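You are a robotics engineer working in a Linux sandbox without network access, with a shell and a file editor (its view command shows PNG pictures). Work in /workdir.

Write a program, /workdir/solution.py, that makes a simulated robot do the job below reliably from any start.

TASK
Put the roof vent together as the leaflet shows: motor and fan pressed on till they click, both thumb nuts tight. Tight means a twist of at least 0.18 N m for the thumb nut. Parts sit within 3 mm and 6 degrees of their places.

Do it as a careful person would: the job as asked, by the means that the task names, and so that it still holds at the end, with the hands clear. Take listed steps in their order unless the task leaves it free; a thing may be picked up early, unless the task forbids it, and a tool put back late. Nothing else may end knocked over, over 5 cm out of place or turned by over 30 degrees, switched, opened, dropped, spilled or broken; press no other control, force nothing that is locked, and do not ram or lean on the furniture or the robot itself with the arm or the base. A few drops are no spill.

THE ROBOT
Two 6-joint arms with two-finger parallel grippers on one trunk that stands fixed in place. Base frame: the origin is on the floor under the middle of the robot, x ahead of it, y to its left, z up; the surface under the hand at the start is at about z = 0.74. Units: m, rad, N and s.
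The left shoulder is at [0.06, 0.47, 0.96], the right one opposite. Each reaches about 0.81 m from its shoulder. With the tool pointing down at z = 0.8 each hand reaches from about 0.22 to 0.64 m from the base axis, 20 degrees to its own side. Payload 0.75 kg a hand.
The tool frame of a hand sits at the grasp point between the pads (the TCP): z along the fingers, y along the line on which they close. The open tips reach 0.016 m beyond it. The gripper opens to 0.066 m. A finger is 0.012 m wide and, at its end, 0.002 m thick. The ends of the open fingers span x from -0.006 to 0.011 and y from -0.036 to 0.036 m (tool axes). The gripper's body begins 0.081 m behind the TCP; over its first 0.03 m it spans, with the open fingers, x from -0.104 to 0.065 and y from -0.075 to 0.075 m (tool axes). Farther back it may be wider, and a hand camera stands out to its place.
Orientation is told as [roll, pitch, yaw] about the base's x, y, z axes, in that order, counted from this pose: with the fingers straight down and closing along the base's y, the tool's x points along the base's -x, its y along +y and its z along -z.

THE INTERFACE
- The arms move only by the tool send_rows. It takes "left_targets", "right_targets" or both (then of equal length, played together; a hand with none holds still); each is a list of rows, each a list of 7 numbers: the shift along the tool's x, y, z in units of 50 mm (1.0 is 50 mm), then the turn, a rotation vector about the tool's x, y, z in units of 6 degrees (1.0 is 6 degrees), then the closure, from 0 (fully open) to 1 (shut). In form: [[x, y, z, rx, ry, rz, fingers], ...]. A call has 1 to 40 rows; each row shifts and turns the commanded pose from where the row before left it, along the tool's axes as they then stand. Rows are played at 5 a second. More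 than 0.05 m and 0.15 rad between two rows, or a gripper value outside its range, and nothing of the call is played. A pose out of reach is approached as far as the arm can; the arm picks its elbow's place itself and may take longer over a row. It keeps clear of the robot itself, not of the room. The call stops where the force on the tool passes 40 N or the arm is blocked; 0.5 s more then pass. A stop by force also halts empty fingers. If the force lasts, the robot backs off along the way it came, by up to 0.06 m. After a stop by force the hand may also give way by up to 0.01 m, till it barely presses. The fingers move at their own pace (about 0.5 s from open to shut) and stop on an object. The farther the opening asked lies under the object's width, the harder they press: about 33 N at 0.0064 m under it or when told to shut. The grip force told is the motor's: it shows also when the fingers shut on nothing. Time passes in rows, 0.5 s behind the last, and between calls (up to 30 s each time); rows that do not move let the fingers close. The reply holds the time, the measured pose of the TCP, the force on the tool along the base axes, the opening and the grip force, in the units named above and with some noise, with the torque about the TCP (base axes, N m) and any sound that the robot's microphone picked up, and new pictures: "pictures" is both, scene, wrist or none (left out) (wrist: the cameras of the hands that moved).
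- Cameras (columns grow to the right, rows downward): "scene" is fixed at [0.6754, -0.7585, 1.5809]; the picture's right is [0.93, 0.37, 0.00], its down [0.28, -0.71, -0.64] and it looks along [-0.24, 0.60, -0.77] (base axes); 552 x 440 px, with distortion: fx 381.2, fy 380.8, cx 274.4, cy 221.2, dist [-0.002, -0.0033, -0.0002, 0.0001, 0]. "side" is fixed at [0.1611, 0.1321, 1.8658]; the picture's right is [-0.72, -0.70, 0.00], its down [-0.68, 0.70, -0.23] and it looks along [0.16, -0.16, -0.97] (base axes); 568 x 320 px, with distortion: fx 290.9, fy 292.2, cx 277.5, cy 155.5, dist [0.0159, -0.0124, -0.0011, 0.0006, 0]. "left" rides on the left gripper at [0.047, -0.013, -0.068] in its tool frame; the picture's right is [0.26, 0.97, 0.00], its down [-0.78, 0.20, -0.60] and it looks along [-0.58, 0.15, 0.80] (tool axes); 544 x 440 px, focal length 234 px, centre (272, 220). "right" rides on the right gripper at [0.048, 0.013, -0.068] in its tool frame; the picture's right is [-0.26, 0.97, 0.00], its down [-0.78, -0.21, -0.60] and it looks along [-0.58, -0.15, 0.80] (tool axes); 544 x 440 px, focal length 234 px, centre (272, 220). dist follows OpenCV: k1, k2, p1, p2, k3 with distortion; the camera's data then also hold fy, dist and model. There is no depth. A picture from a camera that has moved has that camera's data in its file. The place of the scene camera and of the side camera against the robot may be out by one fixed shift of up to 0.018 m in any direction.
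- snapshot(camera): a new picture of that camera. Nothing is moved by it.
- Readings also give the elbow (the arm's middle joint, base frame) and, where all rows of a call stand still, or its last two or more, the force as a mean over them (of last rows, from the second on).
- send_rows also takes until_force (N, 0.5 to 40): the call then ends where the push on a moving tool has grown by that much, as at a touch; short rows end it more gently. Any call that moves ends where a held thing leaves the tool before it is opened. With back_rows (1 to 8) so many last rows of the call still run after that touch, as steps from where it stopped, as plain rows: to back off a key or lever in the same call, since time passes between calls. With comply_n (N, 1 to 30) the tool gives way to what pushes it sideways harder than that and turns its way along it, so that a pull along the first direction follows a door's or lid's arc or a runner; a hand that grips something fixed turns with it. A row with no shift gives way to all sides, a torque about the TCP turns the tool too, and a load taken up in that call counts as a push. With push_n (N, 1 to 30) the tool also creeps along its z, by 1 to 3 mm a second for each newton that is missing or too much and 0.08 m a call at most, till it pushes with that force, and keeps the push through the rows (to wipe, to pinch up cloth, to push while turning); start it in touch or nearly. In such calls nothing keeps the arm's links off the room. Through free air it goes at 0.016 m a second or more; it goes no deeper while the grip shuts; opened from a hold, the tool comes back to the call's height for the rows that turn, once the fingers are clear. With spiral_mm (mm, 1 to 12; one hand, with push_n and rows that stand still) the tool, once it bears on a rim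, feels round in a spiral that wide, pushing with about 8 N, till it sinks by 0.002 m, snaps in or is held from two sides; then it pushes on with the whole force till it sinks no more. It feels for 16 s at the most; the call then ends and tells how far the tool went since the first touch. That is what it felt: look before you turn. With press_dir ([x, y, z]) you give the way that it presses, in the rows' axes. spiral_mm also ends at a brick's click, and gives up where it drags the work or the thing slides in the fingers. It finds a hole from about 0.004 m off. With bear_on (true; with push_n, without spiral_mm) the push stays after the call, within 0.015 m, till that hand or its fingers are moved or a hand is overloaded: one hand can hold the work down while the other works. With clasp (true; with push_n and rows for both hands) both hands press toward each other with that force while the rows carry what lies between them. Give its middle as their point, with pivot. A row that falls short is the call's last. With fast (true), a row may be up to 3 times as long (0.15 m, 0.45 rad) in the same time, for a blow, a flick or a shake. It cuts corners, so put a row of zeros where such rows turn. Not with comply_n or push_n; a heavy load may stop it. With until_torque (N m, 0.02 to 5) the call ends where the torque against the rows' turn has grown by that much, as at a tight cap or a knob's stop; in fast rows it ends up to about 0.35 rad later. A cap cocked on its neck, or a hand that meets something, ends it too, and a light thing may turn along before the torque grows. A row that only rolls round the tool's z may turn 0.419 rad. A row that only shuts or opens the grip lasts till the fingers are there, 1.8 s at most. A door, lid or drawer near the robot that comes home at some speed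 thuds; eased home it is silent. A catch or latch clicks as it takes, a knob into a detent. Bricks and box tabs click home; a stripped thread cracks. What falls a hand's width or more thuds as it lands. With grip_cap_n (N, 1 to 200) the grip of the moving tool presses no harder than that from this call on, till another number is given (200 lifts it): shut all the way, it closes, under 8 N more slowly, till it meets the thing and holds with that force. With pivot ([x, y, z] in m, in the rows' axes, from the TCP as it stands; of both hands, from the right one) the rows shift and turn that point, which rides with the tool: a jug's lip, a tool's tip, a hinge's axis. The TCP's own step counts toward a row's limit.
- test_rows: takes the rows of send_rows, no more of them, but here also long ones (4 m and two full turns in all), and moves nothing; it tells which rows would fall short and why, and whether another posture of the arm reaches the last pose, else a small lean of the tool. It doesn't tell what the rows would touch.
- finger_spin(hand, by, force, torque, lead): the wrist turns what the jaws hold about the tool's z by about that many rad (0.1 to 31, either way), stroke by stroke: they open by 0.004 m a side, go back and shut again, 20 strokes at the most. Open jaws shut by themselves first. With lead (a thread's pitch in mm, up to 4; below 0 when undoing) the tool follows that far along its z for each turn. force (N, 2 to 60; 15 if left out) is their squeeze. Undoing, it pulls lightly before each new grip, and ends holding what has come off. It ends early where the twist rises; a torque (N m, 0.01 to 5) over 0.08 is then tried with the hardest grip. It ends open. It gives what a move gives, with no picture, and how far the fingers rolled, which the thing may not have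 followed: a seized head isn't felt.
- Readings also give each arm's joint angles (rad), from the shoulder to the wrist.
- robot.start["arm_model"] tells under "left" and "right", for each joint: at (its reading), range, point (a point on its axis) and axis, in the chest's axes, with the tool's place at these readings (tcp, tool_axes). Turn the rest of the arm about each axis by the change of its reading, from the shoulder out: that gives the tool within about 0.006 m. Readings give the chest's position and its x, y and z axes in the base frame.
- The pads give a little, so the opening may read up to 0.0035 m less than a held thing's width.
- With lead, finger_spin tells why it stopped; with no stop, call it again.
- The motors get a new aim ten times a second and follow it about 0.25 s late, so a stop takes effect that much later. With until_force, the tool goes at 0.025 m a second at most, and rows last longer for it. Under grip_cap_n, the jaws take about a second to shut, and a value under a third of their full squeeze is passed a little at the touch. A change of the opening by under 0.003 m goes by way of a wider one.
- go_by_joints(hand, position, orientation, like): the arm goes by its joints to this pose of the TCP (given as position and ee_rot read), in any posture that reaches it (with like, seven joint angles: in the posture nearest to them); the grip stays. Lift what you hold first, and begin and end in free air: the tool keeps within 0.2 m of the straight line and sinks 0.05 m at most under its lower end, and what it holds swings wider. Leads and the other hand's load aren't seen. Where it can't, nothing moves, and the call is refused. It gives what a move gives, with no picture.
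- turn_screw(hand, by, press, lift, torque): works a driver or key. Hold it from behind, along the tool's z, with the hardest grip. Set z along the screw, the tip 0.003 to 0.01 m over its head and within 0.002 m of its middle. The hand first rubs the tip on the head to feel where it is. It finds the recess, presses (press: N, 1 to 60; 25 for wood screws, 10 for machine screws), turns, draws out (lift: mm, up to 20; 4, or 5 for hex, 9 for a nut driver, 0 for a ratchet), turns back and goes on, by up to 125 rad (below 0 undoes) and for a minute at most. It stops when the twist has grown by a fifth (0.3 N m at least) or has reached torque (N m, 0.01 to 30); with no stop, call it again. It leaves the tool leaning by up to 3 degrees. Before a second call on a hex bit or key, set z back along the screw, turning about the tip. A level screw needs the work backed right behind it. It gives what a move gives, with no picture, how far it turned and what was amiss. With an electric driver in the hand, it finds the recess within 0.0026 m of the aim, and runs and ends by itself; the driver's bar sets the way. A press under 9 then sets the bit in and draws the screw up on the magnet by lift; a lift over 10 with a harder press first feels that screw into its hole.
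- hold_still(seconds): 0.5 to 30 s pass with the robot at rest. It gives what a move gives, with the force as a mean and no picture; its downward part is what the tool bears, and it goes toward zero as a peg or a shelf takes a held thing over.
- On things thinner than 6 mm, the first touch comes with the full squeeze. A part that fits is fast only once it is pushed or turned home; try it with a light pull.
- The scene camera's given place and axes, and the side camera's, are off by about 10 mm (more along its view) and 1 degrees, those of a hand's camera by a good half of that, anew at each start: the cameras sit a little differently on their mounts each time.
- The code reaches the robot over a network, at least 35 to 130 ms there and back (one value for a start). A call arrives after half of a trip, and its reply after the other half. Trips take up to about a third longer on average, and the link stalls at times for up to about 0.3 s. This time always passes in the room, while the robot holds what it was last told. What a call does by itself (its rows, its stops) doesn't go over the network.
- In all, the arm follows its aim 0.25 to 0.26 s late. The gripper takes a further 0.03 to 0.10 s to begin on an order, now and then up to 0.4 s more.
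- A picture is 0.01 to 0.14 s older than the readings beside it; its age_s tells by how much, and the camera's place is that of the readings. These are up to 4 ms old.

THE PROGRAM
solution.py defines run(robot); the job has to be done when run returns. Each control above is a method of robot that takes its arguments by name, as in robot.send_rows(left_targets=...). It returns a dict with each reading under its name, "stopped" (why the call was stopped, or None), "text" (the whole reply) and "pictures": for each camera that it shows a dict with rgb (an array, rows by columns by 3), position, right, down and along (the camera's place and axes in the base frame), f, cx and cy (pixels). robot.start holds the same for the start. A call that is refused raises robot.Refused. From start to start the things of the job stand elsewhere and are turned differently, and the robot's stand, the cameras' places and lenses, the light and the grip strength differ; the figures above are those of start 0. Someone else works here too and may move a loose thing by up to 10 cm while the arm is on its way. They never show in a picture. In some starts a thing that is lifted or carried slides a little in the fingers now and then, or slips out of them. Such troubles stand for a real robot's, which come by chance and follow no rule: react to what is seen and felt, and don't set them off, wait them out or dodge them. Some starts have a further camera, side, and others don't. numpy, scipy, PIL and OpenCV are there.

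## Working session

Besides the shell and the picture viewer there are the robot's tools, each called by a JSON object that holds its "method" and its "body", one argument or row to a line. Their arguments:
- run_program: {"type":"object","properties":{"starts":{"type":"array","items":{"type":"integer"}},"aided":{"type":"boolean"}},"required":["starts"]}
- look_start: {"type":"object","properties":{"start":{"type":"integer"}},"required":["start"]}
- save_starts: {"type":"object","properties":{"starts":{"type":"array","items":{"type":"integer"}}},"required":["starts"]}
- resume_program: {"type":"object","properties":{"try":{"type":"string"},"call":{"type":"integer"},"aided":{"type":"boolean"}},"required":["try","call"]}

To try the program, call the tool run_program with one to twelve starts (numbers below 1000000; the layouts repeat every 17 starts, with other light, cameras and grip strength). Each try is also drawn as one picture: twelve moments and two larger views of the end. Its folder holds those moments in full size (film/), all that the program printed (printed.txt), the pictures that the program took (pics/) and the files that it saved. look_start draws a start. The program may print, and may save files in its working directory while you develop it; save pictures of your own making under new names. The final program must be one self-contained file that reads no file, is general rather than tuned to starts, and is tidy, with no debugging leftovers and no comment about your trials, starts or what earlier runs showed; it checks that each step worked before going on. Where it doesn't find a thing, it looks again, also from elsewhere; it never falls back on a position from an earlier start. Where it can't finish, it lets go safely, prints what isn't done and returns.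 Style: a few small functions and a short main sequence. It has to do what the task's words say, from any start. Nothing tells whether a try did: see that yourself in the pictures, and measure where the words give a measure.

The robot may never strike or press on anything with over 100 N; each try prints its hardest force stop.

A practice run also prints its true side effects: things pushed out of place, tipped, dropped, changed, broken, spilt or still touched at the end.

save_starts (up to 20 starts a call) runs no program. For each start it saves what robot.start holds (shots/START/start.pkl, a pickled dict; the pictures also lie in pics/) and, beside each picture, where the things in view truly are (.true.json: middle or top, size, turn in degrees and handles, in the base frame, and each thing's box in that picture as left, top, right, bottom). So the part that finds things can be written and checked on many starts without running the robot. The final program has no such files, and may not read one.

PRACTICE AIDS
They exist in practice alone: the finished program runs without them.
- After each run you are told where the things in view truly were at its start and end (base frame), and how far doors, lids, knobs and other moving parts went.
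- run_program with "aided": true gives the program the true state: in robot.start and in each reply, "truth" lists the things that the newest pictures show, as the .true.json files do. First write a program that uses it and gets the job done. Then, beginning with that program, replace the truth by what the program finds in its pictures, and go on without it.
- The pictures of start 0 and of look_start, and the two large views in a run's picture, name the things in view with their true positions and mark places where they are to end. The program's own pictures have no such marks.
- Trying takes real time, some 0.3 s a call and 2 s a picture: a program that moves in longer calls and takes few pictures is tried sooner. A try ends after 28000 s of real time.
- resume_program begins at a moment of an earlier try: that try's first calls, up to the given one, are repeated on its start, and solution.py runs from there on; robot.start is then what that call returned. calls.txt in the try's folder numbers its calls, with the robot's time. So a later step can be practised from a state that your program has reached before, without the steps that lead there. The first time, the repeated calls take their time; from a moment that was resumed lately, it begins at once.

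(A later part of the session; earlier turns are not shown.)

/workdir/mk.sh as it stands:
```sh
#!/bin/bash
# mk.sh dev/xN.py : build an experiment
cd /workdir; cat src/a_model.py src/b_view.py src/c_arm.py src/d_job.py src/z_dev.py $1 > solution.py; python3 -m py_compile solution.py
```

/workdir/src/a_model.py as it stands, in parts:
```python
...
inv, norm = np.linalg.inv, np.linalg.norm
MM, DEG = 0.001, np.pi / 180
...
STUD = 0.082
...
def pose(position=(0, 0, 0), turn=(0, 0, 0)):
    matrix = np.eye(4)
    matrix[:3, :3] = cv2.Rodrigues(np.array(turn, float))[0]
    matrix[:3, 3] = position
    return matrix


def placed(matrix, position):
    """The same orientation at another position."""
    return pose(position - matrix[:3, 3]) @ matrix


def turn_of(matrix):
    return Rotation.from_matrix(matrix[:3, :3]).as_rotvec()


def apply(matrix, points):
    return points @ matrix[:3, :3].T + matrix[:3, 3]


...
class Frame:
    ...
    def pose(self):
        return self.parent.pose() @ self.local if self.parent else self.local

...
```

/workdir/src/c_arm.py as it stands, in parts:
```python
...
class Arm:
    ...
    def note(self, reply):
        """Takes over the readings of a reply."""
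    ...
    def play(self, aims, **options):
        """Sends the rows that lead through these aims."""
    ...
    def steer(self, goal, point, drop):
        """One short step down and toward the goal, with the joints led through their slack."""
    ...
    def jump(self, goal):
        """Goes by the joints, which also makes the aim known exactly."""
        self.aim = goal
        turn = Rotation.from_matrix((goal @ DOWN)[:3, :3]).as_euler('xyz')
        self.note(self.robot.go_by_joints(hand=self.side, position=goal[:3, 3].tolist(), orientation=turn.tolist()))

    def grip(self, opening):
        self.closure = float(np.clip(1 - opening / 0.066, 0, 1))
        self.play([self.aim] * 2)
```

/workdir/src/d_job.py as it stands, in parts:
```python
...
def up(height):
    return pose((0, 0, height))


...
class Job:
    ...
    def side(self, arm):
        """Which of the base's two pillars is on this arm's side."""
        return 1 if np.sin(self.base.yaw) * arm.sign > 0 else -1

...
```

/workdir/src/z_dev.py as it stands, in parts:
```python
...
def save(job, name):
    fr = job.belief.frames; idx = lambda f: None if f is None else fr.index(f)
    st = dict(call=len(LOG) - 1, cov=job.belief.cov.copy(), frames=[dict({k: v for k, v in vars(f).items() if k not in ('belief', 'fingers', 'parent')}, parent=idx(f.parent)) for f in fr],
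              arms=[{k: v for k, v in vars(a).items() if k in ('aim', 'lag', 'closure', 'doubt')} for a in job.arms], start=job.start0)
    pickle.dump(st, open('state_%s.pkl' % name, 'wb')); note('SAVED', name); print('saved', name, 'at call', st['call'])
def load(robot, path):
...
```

```bash
cd /workdir; for i in 8 9 10 11 12 13; do echo "--- x$i"; cat dev/x$i.py; done
```

```text
--- x8
def T(robot): return [(x['name'][-6:], x['centre'], x['foot_top_z'], x['tilt']) for x in robot.truth if x['name'] in ('fan', 'fan motor', 'vent base')]
def main(robot):
    job = load(robot, '/workdir/runs/017_start2/state_repress.pkl'); base = job.base
    screen, motor, fan = job.parts[2:5]
    arm = job.arms[0]; arm.jump(arm.reading); arm.grip(.042)
    top = lambda h: arm.tool(apply(base.pose(), np.array([0, 0, .058 + .031 + h]))) @ pose((-.002, 0, 0))
    arm.settle(top(.02), 2 * MM); job.check(arm, fan, base); arm.settle(top(0), 1 * MM); arm.grip(0)
    a0 = arm.aim
    for h in range(3, 31, 3):
        arm.play([up(h * MM) @ a0] * 2); note(h, arm.reply['left_force'], arm.reply['left_position'], T(robot))
    for h in range(27, -16, -3):
        arm.play([up(h * MM) @ a0] * 2); note(h, arm.reply['left_force'], arm.reply['left_position'], T(robot))
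    arm.play([a0] * 3)
    arm.press(15); note(T(robot))
--- x9
def T(robot): return [(x['name'][-6:], x['centre'], x['foot_top_z'], x['tilt']) for x in robot.truth if x['name'] in ('fan motor', 'vent base')]
def main(robot):
    job = load(robot, '/workdir/runs/015_start2/state_motor.pkl'); base = job.base
    arm = job.arms[0]; arm.aim = arm.reading
    screen, motor, fan = job.parts[2:5]
    arm.grip(.05); note(T(robot)); a0 = arm.aim
    arm.play([up(h * MM) @ a0 for h in range(10, 51, 10)]); arm.grip(0); note(T(robot))
    seat(job, motor, 0, .028)
    top = lambda h: arm.tool(apply(base.pose(), np.array([0, 0, .028 + .041 + .017 + h]))) @ pose((-.003, 0, 0))
    arm.settle(top(.01), 2 * MM); job.check(arm, motor, base); arm.settle(top(.002), 1 * MM); note(T(robot))
    for f in (4, 7, 10, 13, 16, 19, 22, 25, 28, 31, 34):
        arm.press(f); note(T(robot))
--- x10
def main(robot):
    global GAIN, ROWS
    job = new_job(robot); rng = np.random.default_rng(0); point = np.array([0, 0, .03]); rec = []
    for arm in job.arms: arm.jump(arm.rest)
    for arm in job.arms:
        for GAIN, ROWS, drop in ((.8, 1, .003), (.5, 1, .003), (.8, 2, .003), (.5, 1, .002)) * 2:
            goal = arm.tool(np.array([.30, 0, .89]) + rng.normal(size=3) * [.01, .02, .0]); arm.move(up(.05) @ arm.tool(np.array([.35, .2 * arm.sign, .92]))); arm.move(up(.05) @ goal); arm.move(up(.03) @ goal); tr = []
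            for k in range(30):
                miss = apply(goal, point) - apply(arm.hand.pose(), point); a = arm.heading(goal[:3, 3]); tr.append([*apply(pose(turn=(0, 0, -a)), miss) / MM, *turn_of(goal @ inv(arm.hand.pose())) / DEG, arm.reply[arm.side + '_force'][2]])
                if miss[2] > 0: break
                arm.steer(goal, point, drop)
            rec.append((arm.side, GAIN, ROWS, drop, np.array(tr)))
        arm.move(arm.rest)
    pickle.dump(rec, open('rec.pkl', 'wb'))
--- x11
def T(robot, *names): return [(x['name'][-6:], x['centre'], x['yaw'], x['foot_top_z'], x['tilt']) for x in robot.truth if x['name'] in names]
def main(robot):
    job = load(robot, '/workdir/runs/017_start2/state_spacer_done_right.pkl'); base, dome = job.parts[:2]; arm = job.arms[1]
    arm.jump(arm.reading); arm.lag = np.array([0, 0, .008, 0, 0, 0]); arm.closure = 0
    site = arm.within_reach(arm.tool(apply(base.pose(), np.array([0, 0, .097 + .05 + .01]))))
    job.travel(arm, site); job.check(arm, base); note(T(robot, 'vent base'), base.xy, base.yaw / DEG)
    job.fetch(arm, dome)
    G = site @ dome.local; turn = wrapped(np.arctan2(G[1, 0], G[0, 0]) - base.yaw + np.pi / 2, np.pi) - np.pi / 2; flip = wrapped(np.arctan2(G[1, 0], G[0, 0]) - base.yaw - turn)
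    flip = 0 if np.cos(np.arctan2(G[1, 0], G[0, 0]) - base.yaw) > 0 else np.pi
    goal = lambda: base.pose() @ pose((0, 0, .097), (0, 0, flip)) @ inv(dome.local)
    back = (arm.shoulder - site[:3, 3]) * [1, 1, 0]; back *= .13 / norm(back)
    job.travel(arm, pose(back) @ up(.04) @ goal()); job.check(arm, dome, base); note(T(robot, 'vent base', 'vent dome'), base.xy, base.yaw / DEG, dome.xy, dome.yaw / DEG)
    arm.move(up(.045) @ goal()); arm.move(up(.03) @ goal()); save(job, 'dome')
    for k in range(4):
        d = descend(job, arm, dome, goal, .017, (.025,)); job.check(arm, dome); note(T(robot, 'vent base', 'vent dome'), base.xy, base.yaw / DEG, dome.xy, dome.yaw / DEG)
        if d > .012: break
        arm.move(up(.03) @ goal())
    else: return
    arm.grip(.05); seat(job, dome, 0, .078); arm.move(up(.08) @ arm.hand.pose()); job.check(arm, dome); note(T(robot, 'vent base', 'vent dome')); save(job, 'dome_done')
--- x12
def T(robot, *names): return [(x['name'][-6:], x['centre'], x['yaw'], x['foot_top_z'], x['tilt']) for x in robot.truth if x['name'] in names]
def main(robot):
    job = load(robot, '/workdir/runs/024_start2/state_dome_done.pkl'); base, dome = job.parts[:2]; arm = job.arms[1]; nut = job.parts[7]
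    arm.jump(arm.reading); arm.lag = np.array([0, 0, .008, 0, 0, 0]); arm.closure = 0
    job.fetch(arm, nut); x = job.side(arm) * STUD; t = apply(base.pose(), np.array([x, 0, 0]))
    G = arm.tool(t) @ nut.local; yaw = np.arctan2(G[1, 0], G[0, 0])
    goal = lambda: up(.109) @ on_table(apply(base.pose(), np.array([x, 0, 0]))[:2], yaw) @ inv(nut.local)
    job.travel(arm, up(.05) @ goal()); job.check(arm, nut, dome, base); arm.move(up(.03) @ goal())
    d = descend(job, arm, nut, goal, .01, (.025, .012), (dome, base)); job.check(arm, nut, dome, base); note(T(robot, 'thumb nut', 'vent base')); save(job, 'nut')
    for k in range(4):
        arm.note(robot.finger_spin(hand=arm.side, by=15., force=15, torque=.25, lead=1.)); note(arm.reply['right_position'], arm.reply['right_force'], arm.reply['time_s'], arm.hand.opening); arm.aim = arm.reading; arm.closure = 1 - arm.hand.opening / .066
        job.check(arm, dome); note(T(robot, 'thumb nut', 'vent base'))
        if 'twist' in arm.reply['text']: break
--- x13
def T(robot, *names): return [(x['name'][-6:], x['centre'], x['yaw'], x['foot_top_z'], x['tilt']) for x in robot.truth if x['name'] in names and x['centre'][2] > .78]
def main(robot):
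    job = load(robot, '/workdir/runs/025_start2/state_nut.pkl'); base, dome = job.parts[:2]; arm = job.arms[1]; nut = job.parts[7]; h = arm.hand
    sgn = np.sign(h.axes[5] @ h.tool[:3, 2]); note('sgn', sgn, h.joints)
    def state(tag): note(tag, round(h.joints[5] / DEG, 1), 'lead', round(turn_of(inv(arm.reading) @ arm.aim)[2] / DEG, 1), arm.reply['right_position'], arm.reply['right_force'], arm.reply['right_ft_torque'], h.opening, T(robot, 'thumb nut', 'vent base'))
    def roll(a, rate, **kw):
        n = int(abs(a) / rate) + 1; a0 = arm.aim; return arm.play([a0 @ pose(turn=(0, 0, a * k / n)) for k in range(1, n + 1)], **kw)
    x = job.side(arm) * STUD; z = h.pose()[2, 3]
    for k in range(10):
        ok = True
        while ok and sgn * h.joints[5] < 2.7:
            ok = roll(min(1.5, 2.8 - sgn * h.joints[5]), .2, until_torque=.15); state('fwd')
        if not ok: break
        arm.grip(.038); roll(-2.8 - sgn * h.joints[5], .4); state('back')
        for _ in range(2): arm.steer(placed(h.pose(), np.r_[apply(base.pose(), np.array([x, 0, 0]))[:2], z]), np.zeros(3), .0005)
        arm.grip(0); state('shut')
    save(job, 'snug')
    for k in range(14):
        roll(1.5 * DEG, .2); state('tight')
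```

View /workdir/start0/pics/000_scene.png

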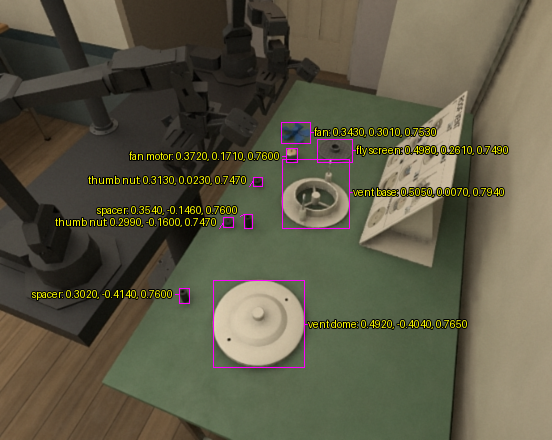

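```bash
cd /workdir; ls runs/026_start2 runs/026_start2/film | head -80; grep -v settle runs/026_start2/notes.txt | cut -c1-220 | tail -50; ls shots
```

```text
runs/026_start2:
calls.txt
film
film.png
log.pkl
notes.txt
pics
printed.txt
solution.py
state_snug.pkl

runs/026_start2/film:
00_543s.png
01_543s.png
02_572s.png
03_572s.png
04_572s.png
05_602s.png
06_602s.png
07_635s.png
08_635s.png
09_635s.png
10_639s.png
11_639s.png
#0 sgn 1.0 [ 0.85861866  0.81292343  0.96145172 -0.04526997  1.33832059  0.00821747]
#1 fwd 85.3 lead 0.5 [0.4309, -0.051, 0.8625] [0.5, 0.5, 5.5] [-0.16, 0.1, 0.08] 0.0262 [('t base', [0.37, 0.003, 0.794], 138.0, [0.74, 0.849], 0), ('mb nut', [0.431, -0.052, 0.848], 58.0, [0.841, 0.856], 0)]
#2 fwd 160.3 lead 0.7 [0.4325, -0.0506, 0.8622] [0.4, -0.3, 0.8] [-0.09, -0.16, 0.1] 0.0262 [('t base', [0.37, 0.003, 0.794], 138.0, [0.74, 0.849], 0), ('mb nut', [0.431, -0.052, 0.848], -18.0, [0.84, 0.855], 0)]
#4 back -159.2 lead -0.9 [0.4296, -0.0531, 0.8549] [-0.4, -0.2, 0.0] [0.0, 0.05, -0.04] 0.0384 [('t base', [0.37, 0.003, 0.794], 138.0, [0.74, 0.849], 0), ('mb nut', [0.431, -0.052, 0.848], -18.0, [0.84, 0.855], 0)]
#7 shut -160.1 lead 0.1 [0.4312, -0.052, 0.8542] [-5.3, -6.0, -0.4] [0.04, -0.09, -0.06] 0.0269 [('t base', [0.37, 0.003, 0.794], 138.0, [0.74, 0.849], 0), ('mb nut', [0.431, -0.052, 0.848], -18.0, [0.84, 0.855], 0)]
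#8 fwd -75.0 lead 1.2 [0.4313, -0.0505, 0.8539] [-0.7, -0.6, 0.9] [-0.06, 0.02, 0.11] 0.0269 [('t base', [0.37, 0.003, 0.794], 138.0, [0.74, 0.849], 0), ('mb nut', [0.431, -0.052, 0.848], -103.0, [0.84, 0.855], 0)]
#9 fwd 11.1 lead 0.9 [0.4326, -0.052, 0.8538] [-2.4, -1.4, -0.4] [-0.2, -0.07, 0.07] 0.0269 [('t base', [0.37, 0.002, 0.794], 138.0, [0.74, 0.849], 0), ('mb nut', [0.43, -0.053, 0.847], 171.0, [0.84, 0.855], 0)]
#10 fwd 96.7 lead 1.1 [0.4329, -0.0533, 0.8536] [-1.1, -1.4, 2.3] [-0.17, 0.0, 0.09] 0.0269 [('t base', [0.37, 0.002, 0.794], 138.0, [0.74, 0.849], 0), ('mb nut', [0.431, -0.053, 0.847], 85.0, [0.84, 0.855], 0)]
#11 fwd 160.5 lead 0.9 [0.4328, -0.0533, 0.8534] [-1.2, -1.8, 2.8] [-0.14, -0.09, 0.05] 0.0269 [('t base', [0.371, 0.002, 0.794], 138.0, [0.74, 0.849], 0), ('mb nut', [0.432, -0.052, 0.847], 21.0, [0.84, 0.855], 0)]
#13 back -159.4 lead -0.7 [0.4352, -0.0527, 0.8531] [1.5, 1.6, 1.4] [0.01, 0.03, -0.06] 0.0377 [('t base', [0.371, 0.002, 0.794], 138.0, [0.74, 0.849], 0), ('mb nut', [0.432, -0.053, 0.847], 21.0, [0.84, 0.855], 0)]
#16 shut -159.0 lead 0.0 [0.433, -0.0523, 0.8506] [2.0, 1.5, 0.8] [0.13, 0.06, 0.01] 0.0265 [('t base', [0.371, 0.002, 0.794], 138.0, [0.74, 0.849], 0), ('mb nut', [0.432, -0.053, 0.847], 21.0, [0.84, 0.855], 0)]
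#17 fwd -73.6 lead 0.6 [0.4324, -0.053, 0.8506] [-0.3, -1.0, 1.0] [0.08, -0.16, 0.1] 0.0265 [('t base', [0.37, 0.002, 0.794], 138.0, [0.74, 0.849], 0), ('mb nut', [0.431, -0.053, 0.847], -64.0, [0.839, 0.854], 0)]
#18 fwd 12.7 lead 0.3 [0.4326, -0.0534, 0.8505] [2.5, 1.2, 0.4] [-0.15, -0.11, 0.07] 0.0265 [('t base', [0.37, 0.001, 0.794], 138.0, [0.74, 0.849], 0), ('mb nut', [0.431, -0.054, 0.847], -149.0, [0.839, 0.854], 0)]
#19 fwd 98.2 lead 0.8 [0.4326, -0.0536, 0.8499] [2.5, -0.2, 0.4] [-0.1, 0.0, 0.07] 0.0265 [('t base', [0.37, 0.001, 0.794], 138.0, [0.74, 0.849], 0), ('mb nut', [0.431, -0.054, 0.846], 126.0, [0.839, 0.854], 0)]
#20 fwd 160.4 lead 0.7 [0.4324, -0.0536, 0.8497] [3.7, 2.7, 4.1] [-0.09, -0.06, 0.08] 0.0265 [('t base', [0.37, 0.001, 0.794], 138.0, [0.74, 0.849], 0), ('mb nut', [0.431, -0.054, 0.846], 64.0, [0.839, 0.854], 0)]
#22 back -159.1 lead -1.1 [0.4318, -0.0517, 0.8512] [-0.5, -2.0, 0.7] [0.05, -0.01, -0.13] 0.0384 [('t base', [0.369, 0.001, 0.794], 137.0, [0.74, 0.849], 0), ('mb nut', [0.429, -0.055, 0.846], 63.0, [0.839, 0.854], 0)]
#25 shut -160.1 lead -0.3 [0.4333, -0.0524, 0.8509] [3.5, 3.1, 5.3] [-0.2, -0.07, -0.06] 0.0258 [('t base', [0.369, 0.001, 0.794], 137.0, [0.74, 0.849], 0), ('mb nut', [0.429, -0.055, 0.846], 64.0, [0.839, 0.854], 0)]
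#26 fwd -74.8 lead 0.2 [0.4334, -0.0563, 0.8505] [-3.4, -4.6, 2.9] [-0.01, -0.03, 0.11] 0.0262 [('t base', [0.369, 0.002, 0.794], 137.0, [0.74, 0.849], 0), ('mb nut', [0.43, -0.054, 0.846], -21.0, [0.838, 0.853], 0)]
#27 fwd 11.0 lead 0.7 [0.431, -0.0542, 0.8506] [0.9, 0.5, 3.6] [-0.26, -0.02, 0.08] 0.0262 [('t base', [0.371, 0.002, 0.794], 138.0, [0.74, 0.849], 0), ('mb nut', [0.432, -0.052, 0.846], -107.0, [0.838, 0.853], 0)]
#28 send_rows stopped in row 5 (right hand): the torque grew by the amount asked; the commanded pose is now the measured one
#28 fwd 39.2 lead 0.0 [0.4301, -0.0537, 0.8505] [2.6, 1.2, 4.1] [-0.01, 0.11, -0.26] 0.0262 [('t base', [0.372, 0.002, 0.794], 137.0, [0.74, 0.849], 0), ('mb nut', [0.432, -0.053, 0.846], -137.0, [0.838, 0.853], 0)]
#28 SAVED snug
#29 tight 38.9 lead 1.8 [0.4301, -0.0537, 0.8505] [0.1, 1.4, 1.6] [0.03, 0.0, 0.08] 0.0262 [('t base', [0.372, 0.002, 0.794], 137.0, [0.74, 0.849], 0), ('mb nut', [0.432, -0.053, 0.846], -136.0, [0.838, 0.853], 0)]
#30 tight 40.5 lead 1.7 [0.4301, -0.0537, 0.8505] [-0.1, 0.8, 0.5] [0.06, 0.07, 0.12] 0.0262 [('t base', [0.372, 0.002, 0.794], 137.0, [0.74, 0.849], 0), ('mb nut', [0.432, -0.053, 0.846], -138.0, [0.838, 0.853], 0)]
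#31 tight 41.8 lead 1.9 [0.43, -0.0536, 0.8505] [1.7, 1.7, 0.7] [-0.08, 0.08, 0.11] 0.0262 [('t base', [0.372, 0.002, 0.794], 137.0, [0.74, 0.849], 0), ('mb nut', [0.432, -0.053, 0.846], -139.0, [0.838, 0.853], 0)]
#32 tight 43.3 lead 1.9 [0.43, -0.0535, 0.8505] [0.8, 1.4, 0.3] [0.09, 0.11, 0.16] 0.0262 [('t base', [0.372, 0.002, 0.794], 137.0, [0.74, 0.849], 0), ('mb nut', [0.432, -0.053, 0.846], -141.0, [0.838, 0.853], 0)]
#33 tight 44.9 lead 1.8 [0.43, -0.0534, 0.8505] [0.6, 0.7, 0.0] [0.1, 0.11, 0.12] 0.0262 [('t base', [0.372, 0.002, 0.794], 137.0, [0.74, 0.849], 0), ('mb nut', [0.432, -0.053, 0.846], -142.0, [0.838, 0.853], 0)]
#34 tight 46.5 lead 1.7 [0.43, -0.0533, 0.8505] [0.3, 0.3, -0.8] [0.04, 0.05, 0.15] 0.0262 [('t base', [0.372, 0.002, 0.794], 137.0, [0.74, 0.849], 0), ('mb nut', [0.432, -0.053, 0.846], -144.0, [0.838, 0.853], 0)]
#35 tight 48.1 lead 1.6 [0.43, -0.0532, 0.8505] [0.8, 0.1, -0.7] [-0.02, 0.06, 0.13] 0.0262 [('t base', [0.372, 0.002, 0.794], 137.0, [0.74, 0.849], 0), ('mb nut', [0.432, -0.053, 0.846], -145.0, [0.838, 0.853], 0)]
#36 tight 49.4 lead 1.8 [0.4302, -0.0531, 0.8506] [0.4, 0.7, -0.1] [0.0, 0.07, 0.09] 0.0262 [('t base', [0.372, 0.002, 0.794], 137.0, [0.74, 0.849], 0), ('mb nut', [0.432, -0.053, 0.846], -147.0, [0.838, 0.853], 0)]
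#37 tight 51.2 lead 1.6 [0.4301, -0.0531, 0.8506] [1.0, 1.3, -1.1] [-0.12, 0.06, 0.08] 0.0262 [('t base', [0.372, 0.002, 0.794], 137.0, [0.74, 0.849], 0), ('mb nut', [0.432, -0.053, 0.846], -148.0, [0.838, 0.853], 0)]
#38 tight 52.5 lead 1.7 [0.4301, -0.053, 0.8506] [-0.2, 1.9, -0.1] [-0.2, 0.06, 0.09] 0.0262 [('t base', [0.372, 0.002, 0.794], 137.0, [0.74, 0.849], 0), ('mb nut', [0.432, -0.053, 0.846], -150.0, [0.838, 0.853], 0)]
#39 tight 54.0 lead 1.8 [0.4301, -0.0529, 0.8506] [1.6, 1.3, 0.0] [-0.16, 0.08, 0.08] 0.0262 [('t base', [0.372, 0.002, 0.794], 137.0, [0.74, 0.849], 0), ('mb nut', [0.432, -0.053, 0.846], -151.0, [0.838, 0.853], 0)]
#40 tight 55.8 lead 1.5 [0.4301, -0.0528, 0.8506] [0.4, 1.7, 0.4] [-0.14, 0.11, 0.1] 0.0262 [('t base', [0.372, 0.002, 0.794], 137.0, [0.74, 0.849], 0), ('mb nut', [0.432, -0.053, 0.846], -153.0, [0.838, 0.853], 0)]
#41 tight 56.9 lead 1.9 [0.4293, -0.0533, 0.8506] [-2.1, -4.1, -2.0] [0.19, -0.13, 0.11] 0.0262 [('t base', [0.371, 0.002, 0.795], 137.0, [0.74, 0.849], 0), ('mb nut', [0.431, -0.054, 0.846], -154.0, [0.838, 0.853], 0)]
#42 tight 58.6 lead 1.7 [0.4292, -0.0533, 0.8505] [-2.6, -3.0, -2.9] [0.12, -0.02, 0.11] 0.0262 [('t base', [0.371, 0.002, 0.794], 137.0, [0.74, 0.849], 0), ('mb nut', [0.431, -0.054, 0.846], -156.0, [0.838, 0.853], 0)]
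0
1
10
11
12
13
14
15
16
2
3
4
5
6
7
8
9
```

```bash
cd /workdir; cat > dev/x14.py <<'EOF'
def T(robot, *names): return [(x['name'][-6:], x['centre'], x['yaw'], x['foot_top_z']) for x in robot.truth if x['name'] in names and x['centre'][2] > .78]
def main(robot):
    job = load(robot, '/workdir/runs/026_start2/state_snug.pkl'); base, dome = job.parts[:2]; arm = job.arms[1]; nut = job.parts[7]; h = arm.hand
    def state(tag): note(tag, round(h.joints[5] / DEG, 1), 'lead', round(turn_of(inv(arm.reading) @ arm.aim)[2] / DEG, 1), (h.pose()[:3, 3] / MM).round(1), arm.reply['right_force'], arm.reply['right_ft_torque'], h.opening, T(robot, 'thumb nut', 'vent base'))
    def roll(a, rate, **kw):
        n = int(abs(a) / rate) + 1; a0 = arm.aim; return arm.play([a0 @ pose(turn=(0, 0, a * k / n)) for k in range(1, n + 1)], **kw)
    x = job.side(arm) * STUD
    def centre(z):
        for _ in range(12):
            g = placed(h.pose(), np.r_[apply(base.pose(), np.array([x, 0, 0]))[:2], z]); miss = g[:3, 3] - h.pose()[:3, 3]
            note('   centre', (miss / MM).round(1))
            if norm(miss[:2]) < 1 * MM and abs(miss[2]) < 1.5 * MM: break
            arm.steer(g, np.zeros(3), np.clip(-.8 * miss[2], -.003, .003))
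    arm.aim = arm.reading; arm.grip(.038); arm.jump(up(.012) @ arm.reading); state('jumped')
    for k in range(6):
        roll(-2.8 - h.joints[5], .4); state('back'); centre(.8575); arm.grip(0); state('shut')
        ok = True
        while ok and h.joints[5] < 2.7:
            roll(.2, .21); state('fwd')
            ok = turn_of(inv(arm.reading) @ arm.aim)[2] < 2.5 * DEG
        if not ok: break
        arm.grip(.038)
    save(job, 'snug')
    for k in range(30):
        roll(1.5 * DEG, .2); arm.play([arm.aim] * 3); state('tight')
    print(arm.reply['text'])
EOF
cat dev/xlib.py dev/x14.py > dev/cur.py; ./mk.sh dev/cur.py; tail -5 runs/026_start2/calls.txt; sed -n 495,498p runs/026_start2/calls.txt | cut -c1-200
```

```text
505 635.6 s send_rows
506 636.4 s send_rows
507 637.1 s send_rows
508 637.9 s send_rows
509 638.7 s send_rows
495 627.9 s send_rows
496 628.7 s send_rows
497 629.4 s send_rows
498 630.2 s send_rows
```

{"method": "resume_program", "body": {
  "try": "026_start2",
  "call": 495,
  "aided": true
}}

```text
start 2: the program ran to its end; ended at 893 s after 299 calls; force stops 0; side effects: none; picture: runs/027_start2/film.png
truly, at the start (base frame, m): vent base middle [0.474, 0.087, 0.794], turned 84.0 degrees; fly screen middle [0.496, 0.324, 0.749], turned -87.0 degrees; vent dome middle [0.544, -0.27, 0.765], turned 6.0 degrees; spacer middle [0.635, -0.077, 0.76], turned 35.0 degrees; spacer middle [0.339, -0.252, 0.76], turned -79.0 degrees; fan motor middle [0.273, 0.093, 0.76], turned -155.0 degrees; fan middle [0.345, 0.409, 0.753], turned -160.0 degrees; thumb nut middle [0.508, -0.069, 0.747], turned 5.0 degrees; thumb nut middle [0.343, -0.09, 0.747], turned 164.0 degrees
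truly, at the end (base frame, m): vent base middle [0.36, 0.006, 0.794], turned 129.0 degrees; vent dome middle [0.36, 0.007, 0.845], turned -50.0 degrees; thumb nut middle [0.508, -0.069, 0.747], turned 5.0 degrees; thumb nut middle [0.412, -0.058, 0.842], turned 107.0 degrees; leaflet middle [0.77, 0.192, 0.873], turned -89.0 degrees
saved snug at call 239
time_s: 892.5
left_position: [0.2714, 0.4686, 1.0217]
left_ee_rot: [-0.096, -0.002, 0.084]
left_force: [0.8, 0.5, -0.2]
left_mean force: [0.33, -0.2, -0.04]
left_ft_torque: [-0.02, -0.02, -0.01]
left_grip_width: 0.0347
left_finger_force: 0.1
left_joint angles: [-0.084, -0.487, 0.0, 2.168, 0.096, 1.461, -0.012]
left_elbow: [-0.028, 0.4629, 1.2532]
right_position: [0.4569, -0.0712, 0.8577]
right_ee_rot: [-0.032, -0.007, -2.288]
right_force: [-2.1, -1.8, 0.6]
right_mean force: [-1.57, -1.17, 0.02]
right_ft_torque: [0.01, -0.1, 0.03]
right_grip_width: 0.0381
right_finger_force: 0.0
right_joint angles: [0.777, 0.874, 0.0, 0.86, 0.031, 1.415, 3.06]
right_elbow: [0.2509, -0.2819, 1.107]
right joints allow a turn about the tool's z of: [0.0, -6.109]
chest position: [-0.0, -0.0, 0.96]
chest axes: [[1.0, 0.0, 0.0], [0.0, 1.0, 0.0], [0.0, 0.0, 1.0]]
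```

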